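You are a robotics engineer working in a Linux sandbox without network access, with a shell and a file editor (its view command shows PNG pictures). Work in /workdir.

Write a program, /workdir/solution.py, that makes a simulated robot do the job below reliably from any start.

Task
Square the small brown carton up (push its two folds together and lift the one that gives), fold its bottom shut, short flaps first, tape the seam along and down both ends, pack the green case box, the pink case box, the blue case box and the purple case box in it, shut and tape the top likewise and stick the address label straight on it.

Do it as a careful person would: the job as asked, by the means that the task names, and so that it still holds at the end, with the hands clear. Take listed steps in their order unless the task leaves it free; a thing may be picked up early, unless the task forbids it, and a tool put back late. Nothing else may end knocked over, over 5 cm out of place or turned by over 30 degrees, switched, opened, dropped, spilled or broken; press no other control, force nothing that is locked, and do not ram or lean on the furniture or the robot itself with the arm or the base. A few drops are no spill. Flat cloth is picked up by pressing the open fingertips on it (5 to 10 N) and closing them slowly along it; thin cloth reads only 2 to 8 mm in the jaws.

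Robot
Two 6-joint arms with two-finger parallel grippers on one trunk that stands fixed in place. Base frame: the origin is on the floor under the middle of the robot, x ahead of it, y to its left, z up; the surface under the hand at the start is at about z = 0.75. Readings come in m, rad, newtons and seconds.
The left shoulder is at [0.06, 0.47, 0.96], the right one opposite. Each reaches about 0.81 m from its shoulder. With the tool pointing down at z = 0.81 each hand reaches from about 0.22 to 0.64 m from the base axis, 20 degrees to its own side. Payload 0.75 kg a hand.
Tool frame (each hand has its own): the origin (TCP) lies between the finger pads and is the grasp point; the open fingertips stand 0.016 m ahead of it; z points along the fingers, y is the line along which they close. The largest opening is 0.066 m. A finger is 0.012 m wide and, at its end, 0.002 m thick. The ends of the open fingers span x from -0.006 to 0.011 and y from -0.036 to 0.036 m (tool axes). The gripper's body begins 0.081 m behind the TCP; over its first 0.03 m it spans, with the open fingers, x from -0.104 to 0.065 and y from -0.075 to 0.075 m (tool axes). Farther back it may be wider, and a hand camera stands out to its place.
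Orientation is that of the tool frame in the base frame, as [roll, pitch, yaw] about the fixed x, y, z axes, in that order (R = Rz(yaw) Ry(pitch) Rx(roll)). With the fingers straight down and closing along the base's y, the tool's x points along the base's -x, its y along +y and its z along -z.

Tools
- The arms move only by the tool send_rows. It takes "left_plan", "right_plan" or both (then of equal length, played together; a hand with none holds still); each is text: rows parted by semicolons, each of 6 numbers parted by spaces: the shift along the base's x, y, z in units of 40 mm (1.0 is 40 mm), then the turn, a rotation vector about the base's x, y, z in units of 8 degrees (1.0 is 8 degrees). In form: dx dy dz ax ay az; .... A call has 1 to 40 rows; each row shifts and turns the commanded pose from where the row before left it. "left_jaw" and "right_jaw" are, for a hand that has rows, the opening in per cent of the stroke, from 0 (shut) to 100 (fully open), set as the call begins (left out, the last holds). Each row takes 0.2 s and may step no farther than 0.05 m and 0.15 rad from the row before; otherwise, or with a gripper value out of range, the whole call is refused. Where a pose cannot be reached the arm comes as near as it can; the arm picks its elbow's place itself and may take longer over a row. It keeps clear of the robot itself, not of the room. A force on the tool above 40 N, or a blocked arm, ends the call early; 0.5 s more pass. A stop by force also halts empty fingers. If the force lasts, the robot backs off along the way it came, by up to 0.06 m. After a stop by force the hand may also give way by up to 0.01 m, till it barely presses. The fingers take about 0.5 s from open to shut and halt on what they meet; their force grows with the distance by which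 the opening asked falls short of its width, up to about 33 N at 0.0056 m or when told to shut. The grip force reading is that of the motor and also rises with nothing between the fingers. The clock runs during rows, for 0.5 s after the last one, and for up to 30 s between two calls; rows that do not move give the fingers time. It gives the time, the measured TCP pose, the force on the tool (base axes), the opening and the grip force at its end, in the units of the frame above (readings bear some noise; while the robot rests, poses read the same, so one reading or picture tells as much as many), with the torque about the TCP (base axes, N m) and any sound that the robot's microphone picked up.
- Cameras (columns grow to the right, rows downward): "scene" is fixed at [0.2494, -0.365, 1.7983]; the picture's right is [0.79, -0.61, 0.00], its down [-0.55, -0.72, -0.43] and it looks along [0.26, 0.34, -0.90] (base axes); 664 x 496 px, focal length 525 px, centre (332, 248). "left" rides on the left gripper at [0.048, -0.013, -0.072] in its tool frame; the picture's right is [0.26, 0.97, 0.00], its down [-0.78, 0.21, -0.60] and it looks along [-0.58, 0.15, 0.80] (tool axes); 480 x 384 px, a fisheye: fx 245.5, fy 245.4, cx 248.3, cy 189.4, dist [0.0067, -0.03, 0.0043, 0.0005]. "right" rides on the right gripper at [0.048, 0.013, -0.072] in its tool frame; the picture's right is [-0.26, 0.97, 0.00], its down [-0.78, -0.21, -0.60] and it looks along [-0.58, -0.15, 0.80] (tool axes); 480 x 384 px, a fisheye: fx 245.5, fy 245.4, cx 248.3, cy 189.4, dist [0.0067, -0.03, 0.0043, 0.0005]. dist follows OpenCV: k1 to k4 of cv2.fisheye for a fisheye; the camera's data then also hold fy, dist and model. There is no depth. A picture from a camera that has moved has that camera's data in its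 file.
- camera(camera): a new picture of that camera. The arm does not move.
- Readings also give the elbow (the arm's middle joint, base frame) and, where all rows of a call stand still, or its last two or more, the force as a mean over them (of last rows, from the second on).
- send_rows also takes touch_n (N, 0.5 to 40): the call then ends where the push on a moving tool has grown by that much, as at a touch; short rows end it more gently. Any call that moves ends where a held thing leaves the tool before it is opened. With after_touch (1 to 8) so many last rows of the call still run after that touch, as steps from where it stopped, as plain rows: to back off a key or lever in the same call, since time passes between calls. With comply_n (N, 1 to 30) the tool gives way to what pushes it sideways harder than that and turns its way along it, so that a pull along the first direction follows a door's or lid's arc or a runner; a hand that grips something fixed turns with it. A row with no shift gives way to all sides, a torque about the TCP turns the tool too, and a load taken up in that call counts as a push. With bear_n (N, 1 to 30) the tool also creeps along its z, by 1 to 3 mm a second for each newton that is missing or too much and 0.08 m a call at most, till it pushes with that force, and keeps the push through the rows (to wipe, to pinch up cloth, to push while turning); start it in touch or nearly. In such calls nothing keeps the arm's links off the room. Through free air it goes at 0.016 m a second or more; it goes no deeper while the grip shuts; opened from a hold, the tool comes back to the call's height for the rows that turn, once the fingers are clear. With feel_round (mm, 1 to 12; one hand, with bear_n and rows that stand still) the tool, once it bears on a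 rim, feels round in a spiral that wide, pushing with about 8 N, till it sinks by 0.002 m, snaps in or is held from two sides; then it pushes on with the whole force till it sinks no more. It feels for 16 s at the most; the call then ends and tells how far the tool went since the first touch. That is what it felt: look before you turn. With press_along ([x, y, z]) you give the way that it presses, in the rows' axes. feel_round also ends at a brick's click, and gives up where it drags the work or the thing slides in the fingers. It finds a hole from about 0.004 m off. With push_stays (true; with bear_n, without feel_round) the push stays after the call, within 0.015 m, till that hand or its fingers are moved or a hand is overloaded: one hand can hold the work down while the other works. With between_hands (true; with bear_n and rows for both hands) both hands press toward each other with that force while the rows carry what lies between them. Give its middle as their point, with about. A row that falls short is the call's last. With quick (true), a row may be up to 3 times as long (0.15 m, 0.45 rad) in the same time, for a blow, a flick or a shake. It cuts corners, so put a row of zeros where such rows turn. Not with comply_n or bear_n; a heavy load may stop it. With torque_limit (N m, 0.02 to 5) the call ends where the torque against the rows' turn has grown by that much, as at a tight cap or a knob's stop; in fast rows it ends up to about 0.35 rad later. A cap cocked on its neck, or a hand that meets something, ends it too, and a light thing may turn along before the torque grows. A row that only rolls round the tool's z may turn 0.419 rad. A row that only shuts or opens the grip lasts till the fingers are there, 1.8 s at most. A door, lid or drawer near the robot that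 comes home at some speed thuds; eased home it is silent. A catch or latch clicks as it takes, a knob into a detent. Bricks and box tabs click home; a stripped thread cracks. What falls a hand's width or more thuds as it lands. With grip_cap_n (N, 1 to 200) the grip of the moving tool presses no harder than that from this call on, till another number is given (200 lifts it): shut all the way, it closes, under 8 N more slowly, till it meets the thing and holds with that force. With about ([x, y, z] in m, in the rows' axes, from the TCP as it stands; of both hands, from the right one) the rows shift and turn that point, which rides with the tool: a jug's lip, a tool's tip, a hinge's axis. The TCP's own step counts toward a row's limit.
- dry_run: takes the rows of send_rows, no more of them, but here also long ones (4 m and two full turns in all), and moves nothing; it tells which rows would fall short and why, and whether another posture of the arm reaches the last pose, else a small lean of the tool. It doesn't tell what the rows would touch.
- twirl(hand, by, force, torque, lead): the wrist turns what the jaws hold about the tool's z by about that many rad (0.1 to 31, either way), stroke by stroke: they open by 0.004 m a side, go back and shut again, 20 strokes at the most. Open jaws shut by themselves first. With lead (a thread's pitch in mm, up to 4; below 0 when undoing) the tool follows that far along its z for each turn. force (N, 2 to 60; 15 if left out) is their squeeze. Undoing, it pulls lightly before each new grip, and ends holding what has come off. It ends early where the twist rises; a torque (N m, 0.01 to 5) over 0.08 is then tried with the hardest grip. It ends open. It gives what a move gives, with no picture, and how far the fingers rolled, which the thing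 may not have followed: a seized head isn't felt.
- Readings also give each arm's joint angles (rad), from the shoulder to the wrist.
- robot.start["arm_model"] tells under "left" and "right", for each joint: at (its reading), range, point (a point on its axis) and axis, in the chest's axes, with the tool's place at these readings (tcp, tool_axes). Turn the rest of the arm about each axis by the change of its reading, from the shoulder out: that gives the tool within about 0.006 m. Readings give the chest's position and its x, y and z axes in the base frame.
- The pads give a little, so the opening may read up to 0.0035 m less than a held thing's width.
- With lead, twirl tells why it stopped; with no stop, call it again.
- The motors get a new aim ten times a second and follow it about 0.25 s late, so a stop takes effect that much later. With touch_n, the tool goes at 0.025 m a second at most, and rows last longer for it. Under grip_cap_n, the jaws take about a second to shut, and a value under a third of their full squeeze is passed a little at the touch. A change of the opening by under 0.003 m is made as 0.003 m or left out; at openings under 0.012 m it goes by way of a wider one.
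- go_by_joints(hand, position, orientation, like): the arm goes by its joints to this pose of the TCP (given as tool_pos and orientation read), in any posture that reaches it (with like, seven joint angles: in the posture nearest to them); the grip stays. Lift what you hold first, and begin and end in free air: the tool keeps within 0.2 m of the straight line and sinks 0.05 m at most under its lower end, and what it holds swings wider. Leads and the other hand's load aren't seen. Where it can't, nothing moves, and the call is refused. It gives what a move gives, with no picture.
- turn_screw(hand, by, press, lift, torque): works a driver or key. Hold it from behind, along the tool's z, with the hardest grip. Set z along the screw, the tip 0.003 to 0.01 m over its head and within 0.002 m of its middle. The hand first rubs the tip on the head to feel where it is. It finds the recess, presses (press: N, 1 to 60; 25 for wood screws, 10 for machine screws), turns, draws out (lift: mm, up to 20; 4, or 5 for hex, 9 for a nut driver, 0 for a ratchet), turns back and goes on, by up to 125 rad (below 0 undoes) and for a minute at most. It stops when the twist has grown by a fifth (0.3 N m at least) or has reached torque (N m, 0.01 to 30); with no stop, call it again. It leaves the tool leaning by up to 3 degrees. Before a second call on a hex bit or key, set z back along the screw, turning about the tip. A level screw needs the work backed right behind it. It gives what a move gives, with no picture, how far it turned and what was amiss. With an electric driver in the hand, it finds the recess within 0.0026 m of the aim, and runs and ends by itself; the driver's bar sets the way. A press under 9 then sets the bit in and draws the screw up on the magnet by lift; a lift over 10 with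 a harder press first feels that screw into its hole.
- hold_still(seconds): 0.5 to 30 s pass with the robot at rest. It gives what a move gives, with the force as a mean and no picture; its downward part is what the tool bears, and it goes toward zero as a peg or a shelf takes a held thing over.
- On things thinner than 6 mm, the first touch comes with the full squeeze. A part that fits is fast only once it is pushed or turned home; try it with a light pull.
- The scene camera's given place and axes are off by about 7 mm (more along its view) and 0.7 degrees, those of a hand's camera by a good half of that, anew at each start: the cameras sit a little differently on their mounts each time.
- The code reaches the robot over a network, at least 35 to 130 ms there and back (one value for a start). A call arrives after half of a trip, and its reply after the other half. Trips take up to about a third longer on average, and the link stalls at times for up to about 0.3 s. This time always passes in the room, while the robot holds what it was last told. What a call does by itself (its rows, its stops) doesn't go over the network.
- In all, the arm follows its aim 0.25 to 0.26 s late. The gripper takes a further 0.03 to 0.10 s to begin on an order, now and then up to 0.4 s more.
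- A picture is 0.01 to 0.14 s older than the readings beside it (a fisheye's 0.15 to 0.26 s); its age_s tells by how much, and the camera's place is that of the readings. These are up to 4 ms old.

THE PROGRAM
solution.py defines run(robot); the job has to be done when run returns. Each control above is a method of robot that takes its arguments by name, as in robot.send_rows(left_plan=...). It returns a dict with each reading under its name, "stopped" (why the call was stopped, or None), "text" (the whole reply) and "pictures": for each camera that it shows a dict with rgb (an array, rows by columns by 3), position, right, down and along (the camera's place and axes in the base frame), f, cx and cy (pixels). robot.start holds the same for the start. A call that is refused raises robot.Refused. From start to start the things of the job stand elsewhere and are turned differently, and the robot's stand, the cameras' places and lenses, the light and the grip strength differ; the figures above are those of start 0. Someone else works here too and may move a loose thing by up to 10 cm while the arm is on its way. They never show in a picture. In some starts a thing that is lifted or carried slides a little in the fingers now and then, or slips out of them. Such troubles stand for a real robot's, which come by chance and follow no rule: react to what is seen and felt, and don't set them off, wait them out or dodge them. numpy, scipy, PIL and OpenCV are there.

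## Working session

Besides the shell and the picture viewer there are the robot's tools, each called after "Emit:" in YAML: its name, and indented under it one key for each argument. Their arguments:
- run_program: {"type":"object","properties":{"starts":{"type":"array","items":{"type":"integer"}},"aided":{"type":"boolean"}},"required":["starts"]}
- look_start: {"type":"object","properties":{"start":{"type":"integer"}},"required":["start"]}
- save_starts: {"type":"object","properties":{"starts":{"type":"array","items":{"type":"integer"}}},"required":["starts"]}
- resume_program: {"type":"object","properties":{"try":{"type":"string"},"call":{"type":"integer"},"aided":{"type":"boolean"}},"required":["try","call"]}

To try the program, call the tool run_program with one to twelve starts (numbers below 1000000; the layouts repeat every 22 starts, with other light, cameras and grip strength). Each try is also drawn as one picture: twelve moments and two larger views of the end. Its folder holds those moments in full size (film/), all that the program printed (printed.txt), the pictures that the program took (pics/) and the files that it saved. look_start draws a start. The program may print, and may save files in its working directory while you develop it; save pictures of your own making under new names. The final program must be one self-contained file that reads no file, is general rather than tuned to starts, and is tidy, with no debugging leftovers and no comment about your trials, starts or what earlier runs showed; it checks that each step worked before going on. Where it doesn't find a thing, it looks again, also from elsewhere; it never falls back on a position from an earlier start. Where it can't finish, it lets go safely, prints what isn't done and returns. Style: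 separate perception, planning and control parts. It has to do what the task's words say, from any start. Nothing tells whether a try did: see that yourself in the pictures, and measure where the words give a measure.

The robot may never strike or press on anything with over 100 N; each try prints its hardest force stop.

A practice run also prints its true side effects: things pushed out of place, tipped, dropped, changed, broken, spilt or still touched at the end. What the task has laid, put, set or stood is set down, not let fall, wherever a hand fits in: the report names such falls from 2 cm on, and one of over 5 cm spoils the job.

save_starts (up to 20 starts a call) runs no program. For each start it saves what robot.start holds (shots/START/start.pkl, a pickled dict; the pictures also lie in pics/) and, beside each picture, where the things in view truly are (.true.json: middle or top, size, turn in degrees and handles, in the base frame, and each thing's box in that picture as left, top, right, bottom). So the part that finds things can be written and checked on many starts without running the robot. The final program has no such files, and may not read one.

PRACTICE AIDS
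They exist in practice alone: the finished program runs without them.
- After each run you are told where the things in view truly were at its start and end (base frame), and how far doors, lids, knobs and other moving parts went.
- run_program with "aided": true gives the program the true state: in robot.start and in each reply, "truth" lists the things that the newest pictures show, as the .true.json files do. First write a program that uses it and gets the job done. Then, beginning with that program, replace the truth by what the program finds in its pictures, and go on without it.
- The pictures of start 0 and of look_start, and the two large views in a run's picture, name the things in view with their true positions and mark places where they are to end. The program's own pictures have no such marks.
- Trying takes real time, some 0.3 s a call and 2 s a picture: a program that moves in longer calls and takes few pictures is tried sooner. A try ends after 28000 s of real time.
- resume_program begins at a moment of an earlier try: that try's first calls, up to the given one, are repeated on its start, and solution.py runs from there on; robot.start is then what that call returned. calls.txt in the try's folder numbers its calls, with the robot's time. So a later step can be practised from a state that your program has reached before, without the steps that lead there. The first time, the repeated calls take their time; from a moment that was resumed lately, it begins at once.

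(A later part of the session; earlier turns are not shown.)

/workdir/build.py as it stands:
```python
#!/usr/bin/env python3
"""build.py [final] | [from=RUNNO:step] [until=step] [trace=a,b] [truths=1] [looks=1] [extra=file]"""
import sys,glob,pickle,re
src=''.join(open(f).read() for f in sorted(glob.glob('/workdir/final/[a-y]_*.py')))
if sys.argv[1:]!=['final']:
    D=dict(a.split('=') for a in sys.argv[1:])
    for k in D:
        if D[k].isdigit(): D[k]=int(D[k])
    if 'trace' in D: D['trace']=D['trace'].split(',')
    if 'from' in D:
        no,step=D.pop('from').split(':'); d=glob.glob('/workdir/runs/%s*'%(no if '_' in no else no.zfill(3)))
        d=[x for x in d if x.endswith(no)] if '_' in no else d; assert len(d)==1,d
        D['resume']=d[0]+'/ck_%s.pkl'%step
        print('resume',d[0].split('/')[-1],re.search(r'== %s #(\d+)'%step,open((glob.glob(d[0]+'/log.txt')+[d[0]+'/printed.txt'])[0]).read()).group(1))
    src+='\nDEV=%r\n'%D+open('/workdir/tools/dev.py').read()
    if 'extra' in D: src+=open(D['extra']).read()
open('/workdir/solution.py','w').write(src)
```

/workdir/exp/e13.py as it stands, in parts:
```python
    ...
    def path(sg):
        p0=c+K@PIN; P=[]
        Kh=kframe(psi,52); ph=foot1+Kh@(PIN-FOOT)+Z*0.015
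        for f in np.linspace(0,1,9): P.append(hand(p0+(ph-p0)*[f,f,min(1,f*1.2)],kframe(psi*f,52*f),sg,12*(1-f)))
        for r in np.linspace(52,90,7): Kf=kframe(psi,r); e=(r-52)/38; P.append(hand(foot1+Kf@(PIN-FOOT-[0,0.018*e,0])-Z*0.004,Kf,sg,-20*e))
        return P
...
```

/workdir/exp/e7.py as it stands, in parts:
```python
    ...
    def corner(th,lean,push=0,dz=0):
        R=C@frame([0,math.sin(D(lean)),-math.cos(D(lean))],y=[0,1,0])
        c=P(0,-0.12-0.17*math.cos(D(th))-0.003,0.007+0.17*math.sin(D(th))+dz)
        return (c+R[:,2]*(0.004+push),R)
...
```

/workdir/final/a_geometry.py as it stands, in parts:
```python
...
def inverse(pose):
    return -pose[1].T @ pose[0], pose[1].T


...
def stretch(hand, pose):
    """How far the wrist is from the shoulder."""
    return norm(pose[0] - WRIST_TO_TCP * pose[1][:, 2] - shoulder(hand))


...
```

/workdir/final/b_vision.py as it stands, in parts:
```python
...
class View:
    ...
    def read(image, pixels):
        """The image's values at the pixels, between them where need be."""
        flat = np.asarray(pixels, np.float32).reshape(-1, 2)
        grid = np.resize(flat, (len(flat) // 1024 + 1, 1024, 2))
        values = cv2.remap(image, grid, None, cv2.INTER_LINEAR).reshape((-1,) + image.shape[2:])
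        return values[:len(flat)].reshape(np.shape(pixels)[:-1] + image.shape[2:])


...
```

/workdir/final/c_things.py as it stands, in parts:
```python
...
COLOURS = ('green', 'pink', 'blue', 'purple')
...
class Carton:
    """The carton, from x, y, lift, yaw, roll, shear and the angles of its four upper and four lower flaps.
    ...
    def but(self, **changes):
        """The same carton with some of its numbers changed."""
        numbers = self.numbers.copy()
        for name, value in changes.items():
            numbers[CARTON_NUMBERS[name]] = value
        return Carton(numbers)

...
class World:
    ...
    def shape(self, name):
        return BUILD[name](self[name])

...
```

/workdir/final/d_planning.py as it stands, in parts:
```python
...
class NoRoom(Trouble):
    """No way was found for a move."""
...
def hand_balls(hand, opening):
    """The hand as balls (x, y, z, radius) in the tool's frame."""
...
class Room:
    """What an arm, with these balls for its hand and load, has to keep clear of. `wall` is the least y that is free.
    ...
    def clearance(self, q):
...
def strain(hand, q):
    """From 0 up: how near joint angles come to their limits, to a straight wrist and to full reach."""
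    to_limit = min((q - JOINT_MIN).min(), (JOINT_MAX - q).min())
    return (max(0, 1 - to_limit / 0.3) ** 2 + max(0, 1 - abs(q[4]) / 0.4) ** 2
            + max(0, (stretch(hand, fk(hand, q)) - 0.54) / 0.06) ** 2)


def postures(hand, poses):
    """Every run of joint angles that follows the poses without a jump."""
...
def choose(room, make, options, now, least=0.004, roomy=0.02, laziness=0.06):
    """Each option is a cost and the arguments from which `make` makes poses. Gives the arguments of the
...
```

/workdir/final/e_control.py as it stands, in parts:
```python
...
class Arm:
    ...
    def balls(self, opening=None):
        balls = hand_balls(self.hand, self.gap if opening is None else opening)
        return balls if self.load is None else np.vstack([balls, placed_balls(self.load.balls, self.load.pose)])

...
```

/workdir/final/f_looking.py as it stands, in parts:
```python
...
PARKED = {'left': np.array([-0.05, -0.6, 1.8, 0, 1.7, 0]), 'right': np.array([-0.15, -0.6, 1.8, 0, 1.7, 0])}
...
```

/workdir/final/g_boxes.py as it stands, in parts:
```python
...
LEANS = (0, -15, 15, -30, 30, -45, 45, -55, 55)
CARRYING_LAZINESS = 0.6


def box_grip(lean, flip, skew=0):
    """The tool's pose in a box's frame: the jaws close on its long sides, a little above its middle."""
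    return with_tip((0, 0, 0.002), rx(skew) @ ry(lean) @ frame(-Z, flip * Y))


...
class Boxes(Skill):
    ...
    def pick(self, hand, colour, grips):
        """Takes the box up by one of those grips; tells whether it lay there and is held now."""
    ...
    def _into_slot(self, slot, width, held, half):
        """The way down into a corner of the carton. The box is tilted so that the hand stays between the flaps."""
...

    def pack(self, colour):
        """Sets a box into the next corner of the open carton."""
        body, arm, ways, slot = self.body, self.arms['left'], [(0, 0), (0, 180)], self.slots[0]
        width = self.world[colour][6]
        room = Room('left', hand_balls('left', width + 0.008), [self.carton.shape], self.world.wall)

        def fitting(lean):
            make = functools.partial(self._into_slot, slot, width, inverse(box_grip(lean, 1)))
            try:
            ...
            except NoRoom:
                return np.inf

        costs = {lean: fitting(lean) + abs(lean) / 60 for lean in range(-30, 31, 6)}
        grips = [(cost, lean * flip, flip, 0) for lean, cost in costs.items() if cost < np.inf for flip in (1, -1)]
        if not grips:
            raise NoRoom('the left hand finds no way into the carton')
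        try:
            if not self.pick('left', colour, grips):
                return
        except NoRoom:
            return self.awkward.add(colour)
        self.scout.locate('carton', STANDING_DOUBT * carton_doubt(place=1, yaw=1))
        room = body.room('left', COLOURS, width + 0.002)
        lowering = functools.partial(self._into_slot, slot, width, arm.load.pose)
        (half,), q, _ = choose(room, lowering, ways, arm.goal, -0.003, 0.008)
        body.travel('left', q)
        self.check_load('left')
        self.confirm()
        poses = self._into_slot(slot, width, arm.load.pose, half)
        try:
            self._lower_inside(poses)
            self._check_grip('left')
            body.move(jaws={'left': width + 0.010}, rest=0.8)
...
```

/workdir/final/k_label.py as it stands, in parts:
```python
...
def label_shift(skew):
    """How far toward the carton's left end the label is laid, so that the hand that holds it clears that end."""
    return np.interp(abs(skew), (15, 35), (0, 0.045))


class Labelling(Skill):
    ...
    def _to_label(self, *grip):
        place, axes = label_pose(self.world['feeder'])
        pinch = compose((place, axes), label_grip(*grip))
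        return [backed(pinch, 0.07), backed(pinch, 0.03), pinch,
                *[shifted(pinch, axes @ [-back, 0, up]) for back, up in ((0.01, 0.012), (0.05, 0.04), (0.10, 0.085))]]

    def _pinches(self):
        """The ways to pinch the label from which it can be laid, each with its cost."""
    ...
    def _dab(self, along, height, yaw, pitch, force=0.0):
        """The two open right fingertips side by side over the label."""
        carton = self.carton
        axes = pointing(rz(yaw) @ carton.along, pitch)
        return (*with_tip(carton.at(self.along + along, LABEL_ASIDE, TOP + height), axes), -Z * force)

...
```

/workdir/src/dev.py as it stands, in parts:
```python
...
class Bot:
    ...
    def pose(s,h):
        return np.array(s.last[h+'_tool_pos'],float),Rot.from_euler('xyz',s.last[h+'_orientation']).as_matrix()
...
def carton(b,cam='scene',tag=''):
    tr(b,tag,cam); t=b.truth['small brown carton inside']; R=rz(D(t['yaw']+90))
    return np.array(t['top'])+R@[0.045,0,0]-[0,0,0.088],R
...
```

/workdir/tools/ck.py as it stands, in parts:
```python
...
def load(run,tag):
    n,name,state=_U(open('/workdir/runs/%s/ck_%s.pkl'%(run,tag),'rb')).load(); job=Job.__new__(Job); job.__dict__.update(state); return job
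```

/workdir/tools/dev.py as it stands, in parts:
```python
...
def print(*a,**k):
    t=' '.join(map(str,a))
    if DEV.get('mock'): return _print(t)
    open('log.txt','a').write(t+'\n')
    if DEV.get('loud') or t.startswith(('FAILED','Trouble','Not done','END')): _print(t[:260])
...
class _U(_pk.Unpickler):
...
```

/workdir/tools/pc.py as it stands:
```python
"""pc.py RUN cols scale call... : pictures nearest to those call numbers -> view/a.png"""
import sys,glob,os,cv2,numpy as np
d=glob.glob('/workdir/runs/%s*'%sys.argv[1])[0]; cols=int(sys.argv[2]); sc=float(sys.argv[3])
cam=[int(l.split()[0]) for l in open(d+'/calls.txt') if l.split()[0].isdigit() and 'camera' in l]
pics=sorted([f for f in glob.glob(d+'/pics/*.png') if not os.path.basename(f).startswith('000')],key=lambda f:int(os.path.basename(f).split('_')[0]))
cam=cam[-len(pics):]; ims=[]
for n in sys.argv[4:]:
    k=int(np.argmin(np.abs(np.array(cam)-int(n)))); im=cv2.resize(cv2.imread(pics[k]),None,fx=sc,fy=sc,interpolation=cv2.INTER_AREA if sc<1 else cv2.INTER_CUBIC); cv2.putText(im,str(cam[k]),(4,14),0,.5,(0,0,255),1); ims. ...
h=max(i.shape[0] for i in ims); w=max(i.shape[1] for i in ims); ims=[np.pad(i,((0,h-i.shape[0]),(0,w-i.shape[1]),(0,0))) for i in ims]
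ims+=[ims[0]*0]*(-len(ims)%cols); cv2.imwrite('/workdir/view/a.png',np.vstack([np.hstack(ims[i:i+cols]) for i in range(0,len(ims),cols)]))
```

```bash
cd /workdir; cat > /tmp/p107.py <<'E'
import glob,pickle,sys
src=''.join(open(f).read() for f in sorted(glob.glob('/workdir/final/[a-y]_*.py')))
G={'__name__':'__main__'}; exec(src+"\nDEV={'mock':1}\n"+open('/workdir/tools/dev.py').read(),G); globals().update(G)
class R: pass
import __main__
u=_U(open('/workdir/runs/136_start107/ck_blue.pkl','rb')); u.robot=None; n,name,st=u.load()
b=st['boxes']; w=st['world']; c0=w['carton'].copy(); print(c0.round(3), b.slots)
for up in ((8,-1,0,0),(0,0,0,0),(4,0,0,0),(15,0,0,0),(0,8,0,0),(0,15,0,0),(0,0,10,10)):
  w.things['carton']=(Carton(c0).but(upper=up).numbers,w.things['carton'][1]); o=[]
  for slot in [(-1, -1), (-1, 1), (1, -1), (1, 1)]:
    room=Room('left',hand_balls('left',.054+.008),[b.carton.shape],w.wall); best=(-1,)
    for lean in range(-30,31,6):
        for half in (0,180):
            for run in postures('left',b._into_slot(slot,.054,inverse(box_grip(lean,1)),half)):
                best=max(best,(round(min(room.clearance(q) for q in run)*1e3,1),lean,half))
    o.append(best)
  print(up,o)
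E
python3 /tmp/p107.py; grep -h "^== flip" -B1 runs/1[1-3]*_start*/log.txt | grep est | awk '{$1=$1};1' | sed 's/.*up//' | sort | uniq -c | sort -rn | head -40
```

```text
[ 0.402  0.048  0.     0.496  0.     2.482  7.897 -0.65   0.281  0.21  90.    90.    90.    90.   ] [(1, 1)]
(8, -1, 0, 0) [(np.float64(8.9), -24, 180), (np.float64(8.3), -30, 180), (np.float64(6.5), 12, 180), (-1,)]
(0, 0, 0, 0) [(np.float64(8.2), 24, 0), (np.float64(8.2), 24, 0), (np.float64(6.7), 12, 180), (np.float64(6.1), 6, 180)]
(4, 0, 0, 0) [(np.float64(8.2), 24, 0), (np.float64(8.2), 24, 0), (np.float64(6.7), 12, 180), (np.float64(0.9), 6, 180)]
(15, 0, 0, 0) [(np.float64(8.2), -24, 180), (np.float64(8.2), -24, 180), (-1,), (-1,)]
(0, 8, 0, 0) [(np.float64(0.9), 30, 0), (np.float64(3.9), 18, 0), (-1,), (np.float64(5.4), 6, 180)]
(0, 15, 0, 0) [(-1,), (-1,), (-1,), (-1,)]
(0, 0, 10, 10) [(np.float64(1.6), 12, 0), (-1,), (np.float64(2.4), 6, 180), (-1,)]
      4  [1 2 0 0]
      4  [1 1 0 0]
      3  [1 1 0 1]
      2  [1 1 1 1]
      2  [ 1 0 0 -1]
      2  [ 0 1 0 -1]
      2  [ 0 -1 1 0]
      1  [2 1 0 0]
      1  [1 1 0 2]
      1  [1 0 1 0]
      1  [1 0 0 1]
      1  [0 2 1 0]
      1  [0 1 1 1]
      1  [0 1 1 0]
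      1  [0 1 0 0]
      1  [-1 0 -1 0]
      1  [ 7 -1 0 0]
      1  [ 1 1 -1 1]
      1  [ 1 -2 0 0]
      1  [ 1 -1 0 -1]
      1  [ 1 -1 -1 3]
      1  [ 0 1 -1 -1]
      1  [ 0 -2 1 1]
      1  [ 0 -2 0 -1]
      1  [ 0 -1 2 1]
```

```bash
cd /workdir; python3 - <<'E'
import sys; sys.path.insert(0,'tools'); from ed import *
cut('g','    def pack(self, colour):','''        try:
            if not self.pick('left', colour, grips):''','''    def _grips_into(self, slot, width, carton):
        """The grips by which the left hand can lower a box into that corner."""
        room, grips = Room('left', hand_balls('left', width + 0.008), [carton.shape], self.world.wall), []
        for lean in range(-30, 31, 6):
            with contextlib.suppress(NoRoom):
                make = functools.partial(self._into_slot, slot, width, inverse(box_grip(lean, 1)))
                cost = choose(room, make, HALF_TURNS, PARKED['left'], 0, 0.008)[2] + abs(lean) / 60
                grips += [(cost, lean * flip, flip, 0) for flip in (1, -1)]
        return grips

    def pack(self, colour):
        """Sets a box into the next corner of the open carton. A flap that leans in is pushed aside if it must be."""
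        body, arm, slot, width = self.body, self.arms['left'], self.slots[0], self.world[colour][6]
        grips = self._grips_into(slot, width, self.carton) or self._grips_into(slot, width, self.carton.but(upper=0))
        if not grips:
            raise NoRoom('the left hand finds no way into the carton')
''')
sub('g',"""        room = body.room('left', COLOURS, width + 0.002)
""","""        room = Room('left', arm.balls(width + 0.002), [self.carton.but(upper=0).shape], self.world.wall)
""")
sub('g',"choose(room, lowering, ways, arm.goal","choose(room, lowering, HALF_TURNS, arm.goal")
sub('g',"CARRYING_LAZINESS = 0.6\n","HALF_TURNS = ((0, 0), (0, 180))\nCARRYING_LAZINESS = 0.6\n")
E
sed -n '/def _grips_into/,/def _lower_inside/p' final/g_boxes.py; for f in runs/1[0-3]*_start*/log.txt; do e=$(grep "^END.*skew" $f | sed 's/.*skew//'); s=${f#*start}; s=${s%/*}; [ -n "$e" ] && echo -n "L$((s%22)):$s$e | "; done; ./build.py from=136_start107:blue until=top_short trace=purple troubles=2
```

```text
    def _grips_into(self, slot, width, carton):
        """The grips by which the left hand can lower a box into that corner."""
        room, grips = Room('left', hand_balls('left', width + 0.008), [carton.shape], self.world.wall), []
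        for lean in range(-30, 31, 6):
            with contextlib.suppress(NoRoom):
                make = functools.partial(self._into_slot, slot, width, inverse(box_grip(lean, 1)))
                cost = choose(room, make, HALF_TURNS, PARKED['left'], 0, 0.008)[2] + abs(lean) / 60
                grips += [(cost, lean * flip, flip, 0) for flip in (1, -1)]
        return grips

    def pack(self, colour):
        """Sets a box into the next corner of the open carton. A flap that leans in is pushed aside if it must be."""
        body, arm, slot, width = self.body, self.arms['left'], self.slots[0], self.world[colour][6]
        grips = self._grips_into(slot, width, self.carton) or self._grips_into(slot, width, self.carton.but(upper=0))
        if not grips:
            raise NoRoom('the left hand finds no way into the carton')
        try:
            if not self.pick('left', colour, grips):
                return
        except NoRoom:
            return self.awkward.add(colour)
        self.scout.locate('carton', STANDING_DOUBT * carton_doubt(place=1, yaw=1))
        room = Room('left', arm.balls(width + 0.002), [self.carton.but(upper=0).shape], self.world.wall)
        lowering = functools.partial(self._into_slot, slot, width, arm.load.pose)
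        (half,), q, _ = choose(room, lowering, HALF_TURNS, arm.goal, -0.003, 0.008)
        body.travel('left', q)
        self.check_load('left')
        self.confirm()
        poses = self._into_slot(slot, width, arm.load.pose, half)
        try:
            self._lower_inside(poses)
            self._check_grip('left')
            body.move(jaws={'left': width + 0.010}, rest=0.8)
            arm.load = None
            self.packed.add(colour)
            self.slots.remove(slot)
        finally:
            body.move(0.05, left=[pose for pose in poses[::-1] if pose[0][2] > arm.pose[0][2]] or poses[0])

    def _lower_inside(self, poses):
L1:1 -0.2 | L10:10 0.5 | L2:2 -0.7 | L3:3 0.8 | L11:11 -0.4 | L13:13 -0.6 | L14:14 0.2 | L15:15 -0.6 | L16:16 -0.5 | L12:12 0.2 | L17:17 -0.2 | L18:18 -0.8 | L19:19 0.2 | L20:20 -1.5 | L21:21 0.8 | L3:47 0.1 | L15:59 -3.4 | L16:60 0.3 | L17:61 -0.1 | L18:62 -0.2 | L19:63 -0.4 | L20:64 None | L21:65 -0.3 | L20:64 0.6 | L0:66 -0.5 | L2:68 -0.2 | L4:70 -1.6 | L5:71 0.2 | L8:74 -0.5 | L10:76 0.2 | L20:86 4.0 | L20:86 3.1 | L20:86 -0.3 | L20:86 1.0 | L1:67 0.6 | L1:67 None | L1:67 None | L12:100 -0.3 | L13:101 -0.5 | L14:102 -0.4 | L1:89 -0.2 | L2:90 -0.1 | L3:91 1.1 | L6:94 -0.3 | L7:95 -1.0 | L9:97 -0.3 | L11:99 0.1 | L15:103 0.5 | L16:104 -0.6 | L17:105 0.0 | L18:106 0.3 | L19:107 None | L20:108 -3.7 | L21:109 0.4 | L0:88 -1.0 | L4:92 -0.6 | L5:93 -0.7 | L8:96 0.0 | L10:98 0.3 | resume 136_start107 620
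```

Emit:
resume_program:
  try: "136_start107"
  call: 620

```text
start 107: the program ran to its end; ended at 1333 s after 79 calls; force stops 2, the hardest at 40 N; side effects: none; picture: runs/140_start107/film.png
truly, at the start (base frame, m): small brown carton middle [0.43, -0.235, 0.752], turned -90.0 degrees; green case box middle [0.637, -0.144, 0.769], turned -103.0 degrees; small brown carton inside top [0.385, -0.235, 0.838], turned -90.0 degrees; pink case box middle [0.326, 0.017, 0.769], turned -121.0 degrees; blue case box middle [0.474, 0.044, 0.769], turned -118.0 degrees; purple case box middle [0.651, -0.359, 0.769], turned -3.0 degrees; address label middle [0.575, 0.01, 0.825], turned -90.0 degrees; small brown carton left bottom flap middle [0.34, -0.2, 0.759], turned to 0.0 degrees (shut 90.0, open 0.0); label feeder middle [0.601, 0.01, 0.787], turned -90.0 degrees; small brown carton left wall middle [0.43, -0.2, 0.759], turned to 2.0 degrees (shut 90.0, open 0.0); small brown carton front bottom flap middle [0.336, -0.235, 0.752], turned to 0.0 degrees (shut 90.0, open 0.0); small brown carton left top flap middle [0.52, -0.2, 0.759], turned to 0.0 degrees (shut 90.0, open 0.0); small brown carton back bottom flap middle [0.336, -0.405, 0.762], turned to 0.0 degrees (shut 90.0, open 0.0); small brown carton back wall middle [0.43, -0.405, 0.762], turned to 178.0 degrees (shut 90.0, open 0.0); small brown carton front top flap middle [0.524, -0.235, 0.752], turned to 0.0 degrees (shut 90.0, open 0.0); small brown carton back top flap middle [0.524, -0.405, 0.762], turned to 0.0 degrees (shut 90.0, open 0.0)
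truly, at the end (base frame, m): small brown carton middle [0.495, -0.109, 0.802], turned -94.0 degrees; green case box middle [0.435, -0.169, 0.776], turned -93.0 degrees; small brown carton inside top [0.409, -0.104, 0.758], turned -94.0 degrees; pink case box middle [0.365, -0.163, 0.776], turned 87.0 degrees; blue case box middle [0.45, -0.052, 0.776], turned -93.0 degrees; purple case box middle [0.374, -0.05, 0.776], turned 87.0 degrees; address label middle [0.575, 0.01, 0.825], turned -90.0 degrees; small brown carton right top flap middle [0.402, -0.187, 0.859], turned to 76.6 degrees (shut 90.0, open 0.0); small brown carton left top flap middle [0.415, -0.027, 0.861], turned to 74.5 degrees (shut 90.0, open 0.0); small brown carton back top flap middle [0.321, -0.105, 0.896], turned to -1.2 degrees (shut 90.0, open 0.0); small brown carton right wall middle [0.401, -0.229, 0.802], turned to 87.7 degrees (shut 90.0, open 0.0); small brown carton left wall middle [0.416, 0.014, 0.802], turned to 87.7 degrees (shut 90.0, open 0.0); small brown carton front top flap middle [0.495, -0.109, 0.896], turned to -0.3 degrees (shut 90.0, open 0.0); small brown carton back wall middle [0.322, -0.105, 0.802], turned to 92.3 degrees (shut 90.0, open 0.0); small brown carton left bottom flap middle [0.415, -0.029, 0.755], turned to 89.7 degrees (shut 90.0, open 0.0); small brown carton back bottom flap middle [0.365, -0.108, 0.752], turned to 90.0 degrees (shut 90.0, open 0.0)
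truly, parts that move: small brown carton left bottom flap turns from 90 (shut) to 0 (open) degrees: 0 at the start, 0 to 136.3 on the way, 89.7 at the end; small brown carton left wall turns from 90 (shut) to 0 (open) degrees: 2 at the start, 2 to 135 on the way, 87.7 at the end; small brown carton front bottom flap turns from 90 (shut) to 0 (open) degrees: 0 at the start, 0 to 90.3 on the way, 90 at the end; small brown carton left top flap turns from 90 (shut) to 0 (open) degrees: 0 at the start, -1.5 to 123.6 on the way, 74.5 at the end; small brown carton back bottom flap turns from 90 (shut) to 0 (open) degrees: 0 at the start, -2.1 to 90.3 on the way, 90 at the end; small brown carton back wall turns from 90 (shut) to 0 (open) degrees: 178 at the start, 45 to 178 on the way, 92.3 at the end; small brown carton front top flap turns from 90 (shut) to 0 (open) degrees: 0 at the start, -0.3 to 2.2 on the way, -0.3 at the end; small brown carton back top flap turns from 90 (shut) to 0 (open) degrees: 0 at the start, -14.5 to 0 on the way, -1.2 at the end
```

```bash
cd /workdir; cut -c1-160 runs/140_start107/log.txt; grep -v heard runs/136_start105/log.txt | grep -B6 -A12 "STOP" | cut -c1-170 | head -50; grep -v heard runs/136_start103/log.txt | grep -B3 -A22 "Trouble" | cut -c1-150 | head -50
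```

```text
   #621 pick:1769s |L tip 405 563 827 e(1 -1 1) F(3 1 3) g63.7
   #624 pick:1773 |L tip 402 561 799 e(1 -1 1) F(3 1 3) g63.7
   #627 pick:1774s |L tip 400 563 798 e(-1 0 0) F(-6 -2 1) g63.7
   #629 reach_in:1651 |L tip 400 564 771 e(-1 1 0) F(2 0 4) g63.7
   #629 reach_in:1655s |L tip 400 564 771 e(-1 1 0) F(2 0 4) g63.7
   #630 pick:1778 |L tip 398 563 769 e(-2 1 -2) F(4 1 7) g52.6
   #631 pick:1797 |L tip 400 564 832 e(0 1 1) F(-2 0 -6) g52.6
   #634 check_load:1678 |L tip 381 88 986 e(-1 -1 2) F(-10 13 -7) g52.6
   #637 _lower_inside:1944 |L tip 370 106 911 e(1 -1 2) F(2 -2 3) g52.6
   #639 _lower_inside:1945s |L tip 369 108 909 e(0 1 0) F(-10 12 -4) g52.6
   #640 _lower_inside:1948 |L tip 369 106 796 e(-1 -1 3) F(3 -2 3) g52.6
   #641 _lower_inside:1949s |L tip 370 107 794 e(1 0 1) F(2 -2 3) g52.6
   #642 _lower_inside:1950 |L tip 368 106 786 e(-1 -1 3) F(-7 6 7) g52.6
   #643 pack:1934 |L tip 368 105 787 e(-1 -2 3) F(-6 5 11) g62.4
   #644 pack:1939 |L tip 381 90 983 e(-1 1 -2) F(0 1 -5) g63.6
    est [402  48 804] yaw 0.5 roll 0 sh 2.5 up [ 8 -1  0  0]
== purple #645 t1222
    est [ 410 -108  804] yaw -3.3 roll 0 sh 2.6 up [7 0 0 0]
== slide_to_top_short #671 t1274
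    est [ 410 -106  804] yaw -3.4 roll 0 sh 2.5 up [75 -1 78  0]
== top_short #699 t1332
    est [ 402 -108  886] yaw -3.4 roll 0 sh 0.6 up [1 1 0 1]
== stand #203 t379
    est [ 402 -109  886] yaw -3.9 roll 0 sh 0.6 up [83  0 83  0]
== bottom_short #230 t442
    est [ 405 -109  886] yaw -5.6 roll 0 sh 2.2 up [86 35 87  0]
== bottom_fork #257 t499
  #266 STOP stopped in row 17 (right hand): the force on the tool passed its limit at 43 N (the readin
   at #266 _send:1319 < move:1347 < both:2336 < long_flaps:2352
   #266  |L tip 371 -103 933 e(0 0 0) F(-1 2 1) g0.0 |R tip 447 -120 973 e(0 0 0) F(-3 -2 0) g0.0
    est [ 405 -109  886] yaw -5.6 roll 0 sh 2.2 up [86 35 87  0]
Trouble at "bottom long": stopped in row 17 (right hand): the force on the tool passed its limit at 43 N (the readings are from after the stop); the commanded pose is now
== bottom_long #267 t520
    est [ 346 -113  886] yaw 2.1 roll 0 sh -1.0 up [89 45 88  8]
== recover #288 t564
    est [ 409 -110  886] yaw -5.2 roll 0 sh -1.9 up [90 49 87  4]
== slide_to_bottom_long #318 t617
    est [ 404 -110  886] yaw -5.3 roll 0 sh -2.1 up [88 53 88 53]
== bottom_long2 #339 t670
    est [ 433 -159  886] yaw 55.9 roll 0 sh -2.5 up [88 52 88 53]
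   at #297 _send:1319 < move:1347 < take_gun:2439
   #297  |L tip 354 1 1078 e(3 -3 2) F(1 -1 1) g65.9 |R tip 455 -472 817 e(0 0 0) F(1 -1 2) g0.0
    est [ 432 -157  886] yaw 55.8 roll 0 sh -2.1 up [89 52 88 52]
Trouble at "gun": stopped in row 8 (right hand): the held thing left the tool; the commanded pose is now the measured one
== gun #298 t575
    est [ 432 -157  886] yaw 55.7 roll 0 sh -2.2 up [89 52 87 53]
== recover #318 t620
    est [ 432 -157  886] yaw 55.7 roll 0 sh -2.2 up [89 52 87 53]
== gun2 #330 t643
    est [ 432 -158  886] yaw 55.7 roll 0 sh -2.2 up [90 90 90 90]
== bottom_tape #398 t745
    est [ 432 -158  886] yaw 55.7 roll 0 sh -2.2 up [90 90 90 89]
== gun_back #414 t780
   tape scene top 1.0
   tape left 0 0.06
   tape left top 1.0
   tape right 2 0.06
   tape right top None
    est [ 432 -158  886] yaw 55.7 roll 0 sh -1.9 up [90 90 90 89]
== bottom_inspect #424 t800
    est [405  47 886] yaw 0.1 roll 0 sh -2.1 up [90 90 90 89]
== slide_to_flip #454 t859
   #455 look scene pur!
    est [397  52 804] yaw 0.2 roll 0 sh 2.2 up [1 1 0 0]
== flip #485 t920
    est [397  52 804] yaw 0.2 roll 0 sh 2.2 up [1 1 0 0]
```

```bash
cd /workdir; cat final/i_folding.py; sed -n 258,290p runs/136_start105/calls.txt | tr '\n' ';'; python3 tools/pc.py 136_start105 3 0.9 263 267 281
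```

```text
# ======================================================================================
# The steps: folding the flaps
# ======================================================================================

END_FLAP = {'left': LEFT, 'right': RIGHT}
FOLDED_DOUBT = carton_doubt(place=0.008, yaw=3, shear=2, upper=2)
SET_SHARE = 0.6
SETTING_TIME = 12


class Folding(Skill):
    """Creased card springs back, and the light carton slides from any push that nothing balances. So the flaps
    are bent in pairs or with the carton pressed down, and held until the creases have set."""

    def _inspect(self, expected, **more):
        """Takes the hands off and measures how the carton has come out."""
        self.world.expect('carton', expected.numbers, FOLDED_DOUBT)
        self.scout.park(*HANDS)
        views = self.scout.examine(FOLDED_DOUBT + carton_doubt(**more))
        self.scout.rule_out_mishap(self.carton, views)

    def short_flaps(self, deepest):
        """Bends both short flaps far in at once, so that they come to rest nearly level."""
        body = self.body
        self.scout.examine(STANDING_DOUBT / 2)

        def push(hand, angle, gap=0.0, force=3.5):
            tip, normal = self.carton.on_flap(END_FLAP[hand], angle, 0.062, 0.0035 + gap)
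            way = -level(self.carton.out[END_FLAP[hand]])
            axes = pointing(way, np.interp(angle, (0, 90, 140), (40, 48, 61)))
            return (*with_tip(tip, axes), -normal * force * (gap == 0))

        def both(*steps, speed=0.05, rest=0.0):
            body.move(speed, rest=rest, **{hand: [push(hand, *step) for step in steps] for hand in HANDS})

        first = self.carton.upper[[LEFT, RIGHT]].min()
        for hand in HANDS:
            body.approach(hand, lambda: [push(hand, first, 0.022), push(hand, deepest)], [(0,)], 0, without=['carton'])
        self.confirm()
        both((first, 0.012))
        body.settle(*HANDS)
        if first < 30:
            both((first, 0, 0), (15,), (30,), (45,), (60,), (45, 0, 1), (28, 0, 0), (45,))
        both(*[(angle,) for angle in np.linspace(max(first, 60), deepest, 6)], rest=0.4)
        body.wait(SETTING_TIME)
        both((deepest - 15, 0, 2), (100, 0, 1), (80, 0, 0), (60, 0.02), (40, 0.04))
        self._inspect(self.carton.but(short=SET_SHARE * deepest, shear=0), short=6)
        if self.carton.upper[[LEFT, RIGHT]].min() < SET_SHARE * deepest - 14:
            raise Trouble('the short flaps did not stay down')

    def _fork(self, inset, height, roll, opening=WIDE, force=0.0):
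        """The left hand astride the near flap's end: one fingertip is over the short flap, the other outside."""
        carton = self.carton
        tip = carton.at(HALF_LENGTH - inset, HALF_WIDTH - 0.042 - roll * 4e-5, LONG_RIM + height)
        return (*with_tip(tip, pointing(-carton.along, 30, -roll), opening / 2 + 0.001), -Z * force)

    def _thumb(self, height, force=0.0, inset=0.028):
        """The right fingertips over the short flap at their end."""
        carton = self.carton
        tip = carton.at(inset - HALF_LENGTH, -0.025, LONG_RIM + height)
        return (*with_tip(tip, pointing(carton.along, 34)), -Z * force)

    def bend_near_flap(self):
        """Both hands press the short flaps down while the left one rolls the near flap in over them."""
        body, fork, thumb = self.body, self._fork, self._thumb
        rolls = (35, 48, 60, 75, 90, 102)
        body.approach('right', lambda: [thumb(0.05), thumb(-0.008)], [(0,)], 0, without=['carton'])
        passed = [fork(-0.02, 0.06, 15), *[fork(0.028, 0, roll) for roll in (25, *rolls)], fork(-0.045, 0.02, 75)]
        body.approach('left', lambda: passed, [(0,)], WIDE, without=['carton'])
        self.confirm()
        body.move(left=[fork(-0.01, 0.05, 15), fork(0.022, 0.035, 15)], right=[thumb(0.04), thumb(0.035)])
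        body.settle(*HANDS)
        body.move(0.04, left=[fork(0.028, 0.006, 20), fork(0.028, -0.004, 25, force=15)],
                  right=[thumb(0.006), thumb(-0.007, 12)])
        body.move(0.05, 20, left=[fork(0.028, -0.004, roll, force=15) for roll in rolls])
        for opening in (0.057, 0.048, 0.040):
            body.move(jaws={'left': opening}, left=fork(0.028, -0.004, rolls[-1], opening, 15), grip=200, rest=0.4)
        body.wait(8)
        body.move(right=thumb(-0.007, 16), left=fork(0.028, -0.002, 98, 0.040, 2))
        body.move(jaws={'left': WIDE}, left=fork(0.028, 0.005, 90), rest=0.4)
        body.move(left=[fork(0, 0.008, 82), fork(-0.045, 0.02, 75)])
        body.move(0.04, right=[thumb(-0.002), thumb(0.03, 0, 0.01), thumb(0.05, 0, -0.03)])
        self._inspect(self.carton.but(upper=[87, 39, 87, self.carton.upper[FAR]]), upper=[0, 6, 0, 0])
        if self.carton.upper[NEAR] < 26:
            raise Trouble('the near flap did not bend')

    def long_flaps(self):
        """The left hand shuts the near flap while the right one stops the carton by the far flap. Then the left
        hand presses the carton down while the right one shuts the far flap."""
        body, before, flaps = self.body, self.carton, {'left': NEAR, 'right': FAR}

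        def way(hand, steps, yaw, pitch, roll):
            """Each step: the angles of the near and the far flap, the gap to them, and the pushes on them."""
            poses, carton = [], self.carton
            for near, far, gap, *forces in steps:
                angle, force = (near, forces[0]) if hand == 'left' else (far, forces[1])
                tip, normal = carton.on_flap(flaps[hand], max(angle, carton.upper[flaps[hand]]), 0.055, 0.002 + gap)
                axes = pointing(rz(yaw) @ carton.along * -SIDE[hand], pitch, roll)
                balance = carton.near * forces[1] * cos(far) * (hand == 'left' and near == 90)
                poses.append((*with_tip(tip + carton.along * 0.006 * SIDE[hand], axes), -normal * force - balance))
            return poses

        def both(*steps):
            body.move(0.04, **{hand: way(hand, steps, *chosen[hand]) for hand in HANDS})

        options = {'left': [(0, yaw, pitch, roll) for yaw in (30, 45) for pitch in (42, 50) for roll in (70, -70)],
                   'right': [(0, 20, 42, 0), (0.3, 20, 46, 0), (1.5, 10, 50, 50), (2.5, 0, 50, 50)]}
        stages = ((0, 0, 0.03), (0, 0, 0), (90, 0, 0), (90, 25, 0), (90, 50, 0), (90, 90, 0), (50, 50, 0.02))
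        passed = [(*stage, 0, 0) for stage in stages]
        shapes = [before.but(long=np.maximum(step[:2], before.upper[[NEAR, FAR]])).shape for step in passed]
        chosen = {}
        for hand in HANDS:
            make = functools.partial(way, hand, passed)
            fit = clear_options(hand, make, options[hand], shapes, 0, 0.006, 0.06)
            chosen[hand] = body.approach(hand, make, fit, 0, without=['carton'])
        self.confirm()
        both((0, 0, 0.018, 0, 0))
        body.settle(*HANDS)
        both((0, 0, 0, 0, 0), *[(angle, 2, 0, angle / 20, 1.5) for angle in range(50, 91, 10)], (90, 2, 0, 14, 1.5))
        both(*[(90, angle, 0, 14, 5.5) for angle in range(10, 91, 10)], (90, 90, 0, 8, 8))
        body.wait(SETTING_TIME)
        both(*[(angle, angle, gap, force, force)
               for angle, gap, force in ((90, 0, 5), (78, 0, 3), (66, 0, 1.5), (54, 0.002, 0), (48, 0.025, 0))])
        self._inspect(self.carton.but(short=88, long=SET_SHARE * 90), long=3)
        if self.carton.upper[[NEAR, FAR]].min() < 44:
            raise Trouble('the long flaps did not stay down')

258 504.5 s send_rows;259 508.6 s send_rows;260 508.6 s camera;261 510.1 s send_rows;262 510.9 s send_rows;263 511.7 s send_rows;264 512.6 s send_rows;265 516.2 s send_rows;266 520.2 s send_rows;267 520.2 s camera;268 521.8 s send_rows;269 523.0 s send_rows;270 525.9 s send_rows;271 527.5 s send_rows;272 528.6 s send_rows;273 531.2 s send_rows;274 536.5 s send_rows;275 537.3 s go_by_joints;276 541.7 s send_rows;277 541.7 s camera;278 545.6 s go_by_joints;279 549.2 s send_rows;280 550.2 s send_rows;281 550.3 s camera;282 553.6 s send_rows;283 554.6 s send_rows;284 554.7 s camera;285 561.4 s send_rows;286 564.2 s send_rows;287 564.2 s camera;288 564.9 s camera;289 565.0 s camera;290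 569.2 s send_rows;
```

View /workdir/view/a.png

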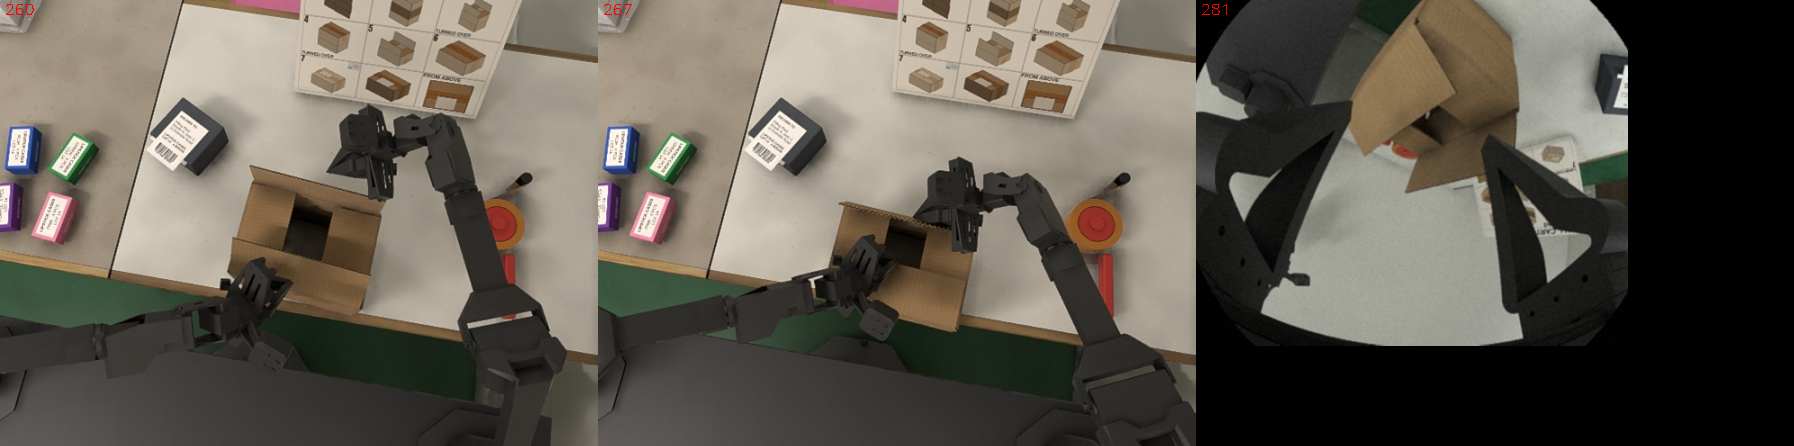

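```bash
cd /workdir; cat > /tmp/p108.py <<'E'
import glob,pickle,sys
src=''.join(open(f).read() for f in sorted(glob.glob('/workdir/final/[a-y]_*.py')))
G={'__name__':'__main__'}; exec(src+"\nDEV={'mock':1}\n"+open('/workdir/tools/dev.py').read(),G); globals().update(G)
for s in (88,92,93,96,98,103,104,105,106,108,109):
    u=_U(open('/workdir/runs/136_start%d/ck_top_inspect.pkl'%s,'rb')); u.robot=None; n,name,st=u.load()
    L=st['labelling']; P=L._pinches(); room=L.body.room('left',['feeder'],0.03)
    g,q,c=choose(room,L._to_label,P,PARKED['left'])
    print(s,L.world['feeder'][[0,1,3]].round(3),'chosen',g,round(c,1))
    if s==108:
        for roll in (90,-90):
          for skew in range(-40,31,10):
            runs=list(postures('left',L._to_label(roll,skew)))
            print(' ',roll,skew,[round(p[0],1) for p in P if p[1:]==(roll,skew)],[(round(min(room.clearance(q) for q in r)*1e3),round(max(strain('left',q) for q in r),1)) for r in runs],'stretch',[round(stretch('left',p),3) for p in L._to_label(roll,skew)][::2])
E
python3 /tmp/p108.py
```

```text
88 [ 0.681  0.105 13.084] chosen [-90, -5] 2.1
92 [ 0.635  0.041 11.229] chosen [-90, -10] 4.0
93 [0.643 0.226 5.933] chosen [90, 0] 2.5
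96 [ 0.628  0.211 20.674] chosen [90, 0] 2.0
98 [ 0.627  0.201 19.488] chosen [90, 0] 1.9
103 [ 0.674  0.138 31.825] chosen [90, -15] 4.8
104 [0.651 0.113 0.246] chosen [90, 0] 2.4
105 [  0.622   0.191 -28.024] chosen [90, -5] 3.7
106 [ 0.679  0.148 27.398] chosen [90, -10] 2.8
108 [ 0.59   0.086 27.888] chosen [-90, -40] 6.1
  90 -40 [np.float64(5.7)] [(-10, 0), (-10, 0)] stretch [0.418, 0.466, 0.459]
  90 -30 [np.float64(6.8)] [(-15, 0), (-15, 0)] stretch [0.455, 0.492, 0.487]
  90 -20 [np.float64(5.6)] [(-15, np.float64(0.0)), (-15, np.float64(0.0))] stretch [0.498, 0.522, 0.519]
  90 -10 [np.float64(1.9)] [(-15, np.float64(0.3)), (-15, np.float64(0.3))] stretch [0.543, 0.555, 0.553]
  90 0 [] [] stretch [0.59, 0.59, 0.588]
  90 10 [] [] stretch [0.635, 0.625, 0.623]
  90 20 [] [] stretch [0.679, 0.659, 0.656]
  90 30 [] [] stretch [0.72, 0.691, 0.687]
  -90 -40 [np.float64(5.7)] [(32, 0), (32, 0)] stretch [0.418, 0.466, 0.459]
  -90 -30 [np.float64(8.1)] [(22, 0), (22, 0)] stretch [0.455, 0.492, 0.487]
  -90 -20 [np.float64(5.6)] [(3, np.float64(0.0)), (3, np.float64(0.0))] stretch [0.498, 0.522, 0.519]
  -90 -10 [np.float64(4.6)] [(-15, np.float64(0.3)), (-15, np.float64(0.3))] stretch [0.543, 0.555, 0.553]
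  -90 0 [] [] stretch [0.59, 0.59, 0.588]
  -90 10 [] [] stretch [0.635, 0.625, 0.623]
  -90 20 [] [] stretch [0.679, 0.659, 0.656]
  -90 30 [] [] stretch [0.72, 0.691, 0.687]
109 [ 0.644  0.213 -9.596] chosen [-90, 0] 3.5
```

```bash
cd /workdir; cat > /tmp/p108.py <<'E'
import glob,pickle,sys
src=''.join(open(f).read() for f in sorted(glob.glob('/workdir/final/[a-y]_*.py')))
G={'__name__':'__main__'}; exec(src+"\nDEV={'mock':1}\n"+open('/workdir/tools/dev.py').read(),G); globals().update(G)
for d in ('136_start108','112_start86'):
  for dx,dy,yaw in ((0,0,55),(0,-.03,55),(0,-.05,55),(-.015,-.04,55),(0,-.04,70),(0,-.02,70),(0,-.04,45)):
    u=_U(open('/workdir/runs/%s/ck_top_inspect.pkl'%d,'rb')); u.robot=None; n,name,st=u.load()
    L=st['labelling']; w=L.world; w.things['carton']=(L.carton.but(place=(.435+dx,-.16+dy),yaw=yaw).numbers,w.things['carton'][1])
    P=L._pinches(); room=L.body.room('left',['feeder'],0.03)
    try: g,q,c=choose(room,L._to_label,P,PARKED['left'])
    except NoRoom: print(d,dx,dy,yaw,'none'); continue
    L.along=label_shift(g[1])
    options = [(abs(yaw) / 20 + abs(pitch - 62) / 10, yaw, pitch) for yaw in (0, 15, 30) for pitch in (55, 62, 70)]
    dab=lambda *lean:[L._dab(-0.13, 0.06, *lean), *[L._dab(a, 0.01, *lean) for a in (-0.042, -0.014, 0.014, 0.042)]]
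    try: r=choose(L.body.room('right',['carton','left'],0.048),dab,options,PARKED['right']); r=(r[0],round(r[2],1))
    except NoRoom: r=None
    print(d,dx,dy,yaw,'chosen',g,round(c,1),'clear %.0f'%(min(room.clearance(x) for x in next(postures('left',L._to_label(*g))))*1e3),'dab',r)
E
python3 /tmp/p108.py
```

```text
136_start108 0 0 55 chosen [-90, -40] 6.1 clear 32 dab ([0, 62], np.float64(0.3))
136_start108 0 -0.03 55 chosen [-90, -40] 6.1 clear 32 dab ([0, 62], np.float64(0.3))
136_start108 0 -0.05 55 chosen [-90, -40] 6.1 clear 32 dab ([0, 62], np.float64(0.3))
136_start108 -0.015 -0.04 55 chosen [-90, -40] 6.1 clear 32 dab ([0, 62], np.float64(0.3))
136_start108 0 -0.04 70 chosen [-90, -40] 6.1 clear 32 dab ([0, 62], np.float64(0.3))
136_start108 0 -0.02 70 chosen [-90, -40] 6.1 clear 32 dab ([0, 62], np.float64(0.3))
136_start108 0 -0.04 45 chosen [-90, -40] 6.1 clear 32 dab ([0, 62], np.float64(0.3))
112_start86 0 0 55 chosen [-90, -40] 6.2 clear 34 dab ([0, 62], np.float64(0.3))
112_start86 0 -0.03 55 chosen [-90, -40] 6.2 clear 34 dab ([0, 62], np.float64(0.3))
112_start86 0 -0.05 55 chosen [-90, -40] 6.2 clear 34 dab ([0, 62], np.float64(0.3))
112_start86 -0.015 -0.04 55 chosen [-90, -40] 6.2 clear 34 dab ([0, 62], np.float64(0.3))
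112_start86 0 -0.04 70 chosen [-90, -40] 6.2 clear 34 dab ([0, 62], np.float64(0.3))
112_start86 0 -0.02 70 chosen [-90, -40] 6.2 clear 34 dab ([0, 62], np.float64(0.3))
112_start86 0 -0.04 45 chosen [-90, -40] 6.2 clear 34 dab ([0, 62], np.float64(0.3))
```

```bash
cd /workdir; cat > /tmp/p108.py <<'E'
import glob,pickle,sys
src=''.join(open(f).read() for f in sorted(glob.glob('/workdir/final/[a-y]_*.py')))
G={'__name__':'__main__'}; exec(src+"\nDEV={'mock':1}\n"+open('/workdir/tools/dev.py').read(),G); globals().update(G)
u=_U(open('/workdir/runs/136_start108/ck_top_inspect.pkl','rb')); u.robot=None; n,name,st=u.load()
L=st['labelling']; w=L.world
print(w is L.body.world, L.body.arms['right'].pose[0], w.shape.__func__ if hasattr(w.shape,'__func__') else '')
for wo in (['feeder'],['feeder','carton'],['feeder','right']):
    room=L.body.room('left',wo,0.03)
    print(wo,[(roll,skew,[round(room.clearance(q)*1e3) for q in next(postures('left',L._to_label(roll,skew)))][:4]) for roll in (90,-90) for skew in (-20,-10)])
E
python3 /tmp/p108.py; grep -n "def shape" -A8 final/c_things.py; cat final/f_looking.py
```

```text
True [ 0.266 -0.499  1.156] <function World.shape at 0x7f63b7ceb2e0>
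['feeder'] [(90, -20, [11, 3, -4, -15]), (90, -10, [-3, -9, -4, -15]), (-90, -20, [21, 18, 19, 18]), (-90, -10, [-3, -9, -2, 2])]
['feeder', 'carton'] [(90, -20, [68, 60, 53, 41]), (90, -10, [68, 60, 53, 41]), (-90, -20, [68, 60, 53, 41]), (-90, -10, [58, 59, 53, 41])]
['feeder', 'right'] [(90, -20, [11, 3, -4, -15]), (90, -10, [-3, -9, -4, -15]), (-90, -20, [21, 18, 19, 18]), (-90, -10, [-3, -9, -2, 2])]
289:    def shape(self, name):
290-        return BUILD[name](self[name])
291-
292-    def offsets(self, hand):
293-        """What has to be added to an arm's joint readings."""
294-        return self.mean[self.slots[hand][:6]]
295-
296-    def unsure(self, hand):
297-        """The greatest doubt, in degrees, that is left about an arm's offsets."""
# ======================================================================================
# Looking about
# ======================================================================================

PARKED = {'left': np.array([-0.05, -0.6, 1.8, 0, 1.7, 0]), 'right': np.array([-0.15, -0.6, 1.8, 0, 1.7, 0])}
# Views over the table: x and y of the spot looked at, then the camera's distance, bearing, elevation and roll.
ROUND = {'left': [(0.46, 0.22, 0.40, 150, 70, 0), (0.60, 0.10, 0.42, 160, 48, 25), (0.42, -0.04, 0.40, 95, 48, -30),
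                  (0.42, 0.14, 0.36, 70, 66, -35), (0.46, 0.06, 0.38, 175, 58, 45)],
         'right': [(0.50, -0.48, 0.42, 180, 68, 0), (0.60, -0.16, 0.42, 200, 48, -25), (0.42, -0.04, 0.40, 265, 48, 30),
                   (0.44, -0.24, 0.36, 290, 66, 35), (0.48, -0.40, 0.38, 160, 58, -45)]}
OVER_THE_SIDE = (0.44, 0.52, 0.36, 180, 72, 0)
LYING_DOUBT = np.array([0.004, 0.004, 0, 3, 0, 0])


class Scout:
    """Takes the pictures that keep the estimate up to date. `lying` names the things that lie on the table."""

    def __init__(self, body):
        self.body, self.world, self.lying, self.view = body, body.world, set(BUILD), None
        self.surveyed = False

    def look(self, camera, sought=None):
        """Takes in a picture, looks in it for things that aren't where they were, and gives the verdicts."""
        self.view = self.body.view(camera)
        verdict = self.world.learn(self.view)
        lost = [name for name in sorted(self.lying)
                if name not in self.world or (verdict[name] is False and (camera == 'scene' or name == sought))]
        trusted = camera == 'scene' or self.surveyed or any(verdict.values())
        if trusted and sum(self.world.find(self.view, name) for name in lost):
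            verdict = self.world.learn(self.view)
        if verdict.get('gun') and not self.surveyed:
            self.world.wall = self.world['gun'][1] - WALL_BEYOND_GUN
        return verdict

    def park(self, *hands):
        for arm in (self.body.arms[hand] for hand in hands):
            rest = PARKED[arm.hand] if arm.load is None else arm.load.rest
            if rest is not None and np.abs(arm.goal - rest).max() > 0.01:
                self.body.travel(arm.hand, rest)

    def look_from(self, hand, x, y, distance, bearing, elevation, roll, height=TABLE, sought=None):
        def make(more, steeper):
            return [looking(hand, np.array([x, y, height]), distance + more, bearing, elevation + steeper, roll)]

        options = [(10 * more + 0.02 * abs(steeper), more, steeper)
                   for more in (0, 0.04, 0.09) for steeper in (0, -10, 10)]
        try:
            self.body.approach(hand, make, options, WIDE, least=0.03)
        except NoRoom:
            return {}
        self.body.move(rest=0.4, jaws={hand: WIDE})
        return self.look(hand, sought)

    def survey(self):
        """Finds all things, and learns from them how the cameras and the joints are off."""
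        self.park(*HANDS)
        self.look('scene')
        for _ in range(2):
            for hand in HANDS:
                for spot in ROUND[hand]:
                    self.look_from(hand, *spot)
                self.park(hand)
            self.look('scene')
            missing = [name for name in BUILD if name not in self.world]
            if not missing and max(self.world.unsure(hand) for hand in HANDS) < 1.0:
                break
        if missing:
            raise Trouble('not found: ' + ', '.join(missing))
        self.surveyed = True

    def sees(self, name, doubt, *cameras):
        """Doubts a thing's numbers anew and tells whether any of the cameras finds it there."""
        self.world.expect(name, self.world[name], doubt)
        return any([self.look(camera, name).get(name) for camera in cameras])

    def locate(self, name, doubt=LYING_DOUBT):
        """Makes sure where a thing is: from above, then with free hands out of the way, then with their cameras."""
        if self.sees(name, doubt, 'scene'):
            return
        self.park(*HANDS)
        if self.sees(name, 2.5 * np.array(doubt), 'scene'):
            return
        self.search(name)

    def search(self, name):
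        """Looks all over the table for a thing: from above, and then with the free hands' cameras."""
        if name != 'carton':
            self.world.forget(name)
            if self.look('scene').get(name):
                return
        for hand in [hand for hand in HANDS if self.body.arms[hand].load is None]:
            spots = [OVER_THE_SIDE] * (hand == 'left' and name in COLOURS) + ROUND[hand]
            seen = any(self.look_from(hand, *spot, sought=name).get(name) for spot in spots)
            self.park(hand)
            if seen and self.look('scene').get(name) is not False:
                return
        raise Trouble(f'not found: {name}')

    def _from_sides(self):
        """Has each free hand look at the carton from its own side. Gives the views."""
        views = []
        for hand in [hand for hand in HANDS if self.body.arms[hand].load is None]:
            x, y, height = Carton(self.world['carton']).middle
            if self.look_from(hand, x, y, 0.34, 118 * SIDE[hand], 38, 0, height + 0.03):
                views.append(self.view)
        return views

    def examine(self, doubt):
        """Finds the carton from above, and then looks at it from the sides. Gives the views."""
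        self.locate('carton', np.maximum(doubt, carton_doubt(place=0.025, yaw=6)))
        return [self.view] + self._from_sides()

    def rule_out_mishap(self, expected, views=None):
        """Makes sure that those views, or else one from above, show the carton in about the expected state."""
        views, spread = (views, 0.01) if views else ([self.body.view('scene')], 0.015)
        best, fitted = self.world.recognise(views, expected.after_mishap(), spread)
        if np.abs(fitted[best].numbers - expected.numbers).max() > (14 if best else 25):
            raise Trouble('the carton has not come out as it should')

    def verify(self, expected, doubt):
        """Takes the hands off the carton and makes sure from above that it is in the expected state, and where."""
        self.world.expect('carton', expected.numbers, doubt)
        self.park(*HANDS)
        self.rule_out_mishap(expected)
        self.locate('carton', doubt)

    def take_stock(self):
        """After trouble: finds out where the carton is and in what state."""
        self.park(*HANDS)
        world, doubt = self.world, carton_doubt(place=0.008, yaw=3)
        states = Carton(world['carton']).after_mishap()
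        views = [self.body.view('scene')]
        best, fitted = world.recognise(views, states, 0.04)
        world.expect('carton', fitted[best].numbers, doubt)
        states = [state.but(place=found.middle[:2], yaw=found.yaw) for state, found in zip(states, fitted)]
        best, fitted = world.recognise(views + self._from_sides(), states, 0.01)
        world.expect('carton', fitted[best].numbers, doubt)
        self.park(*HANDS)
        self.look('scene')
```

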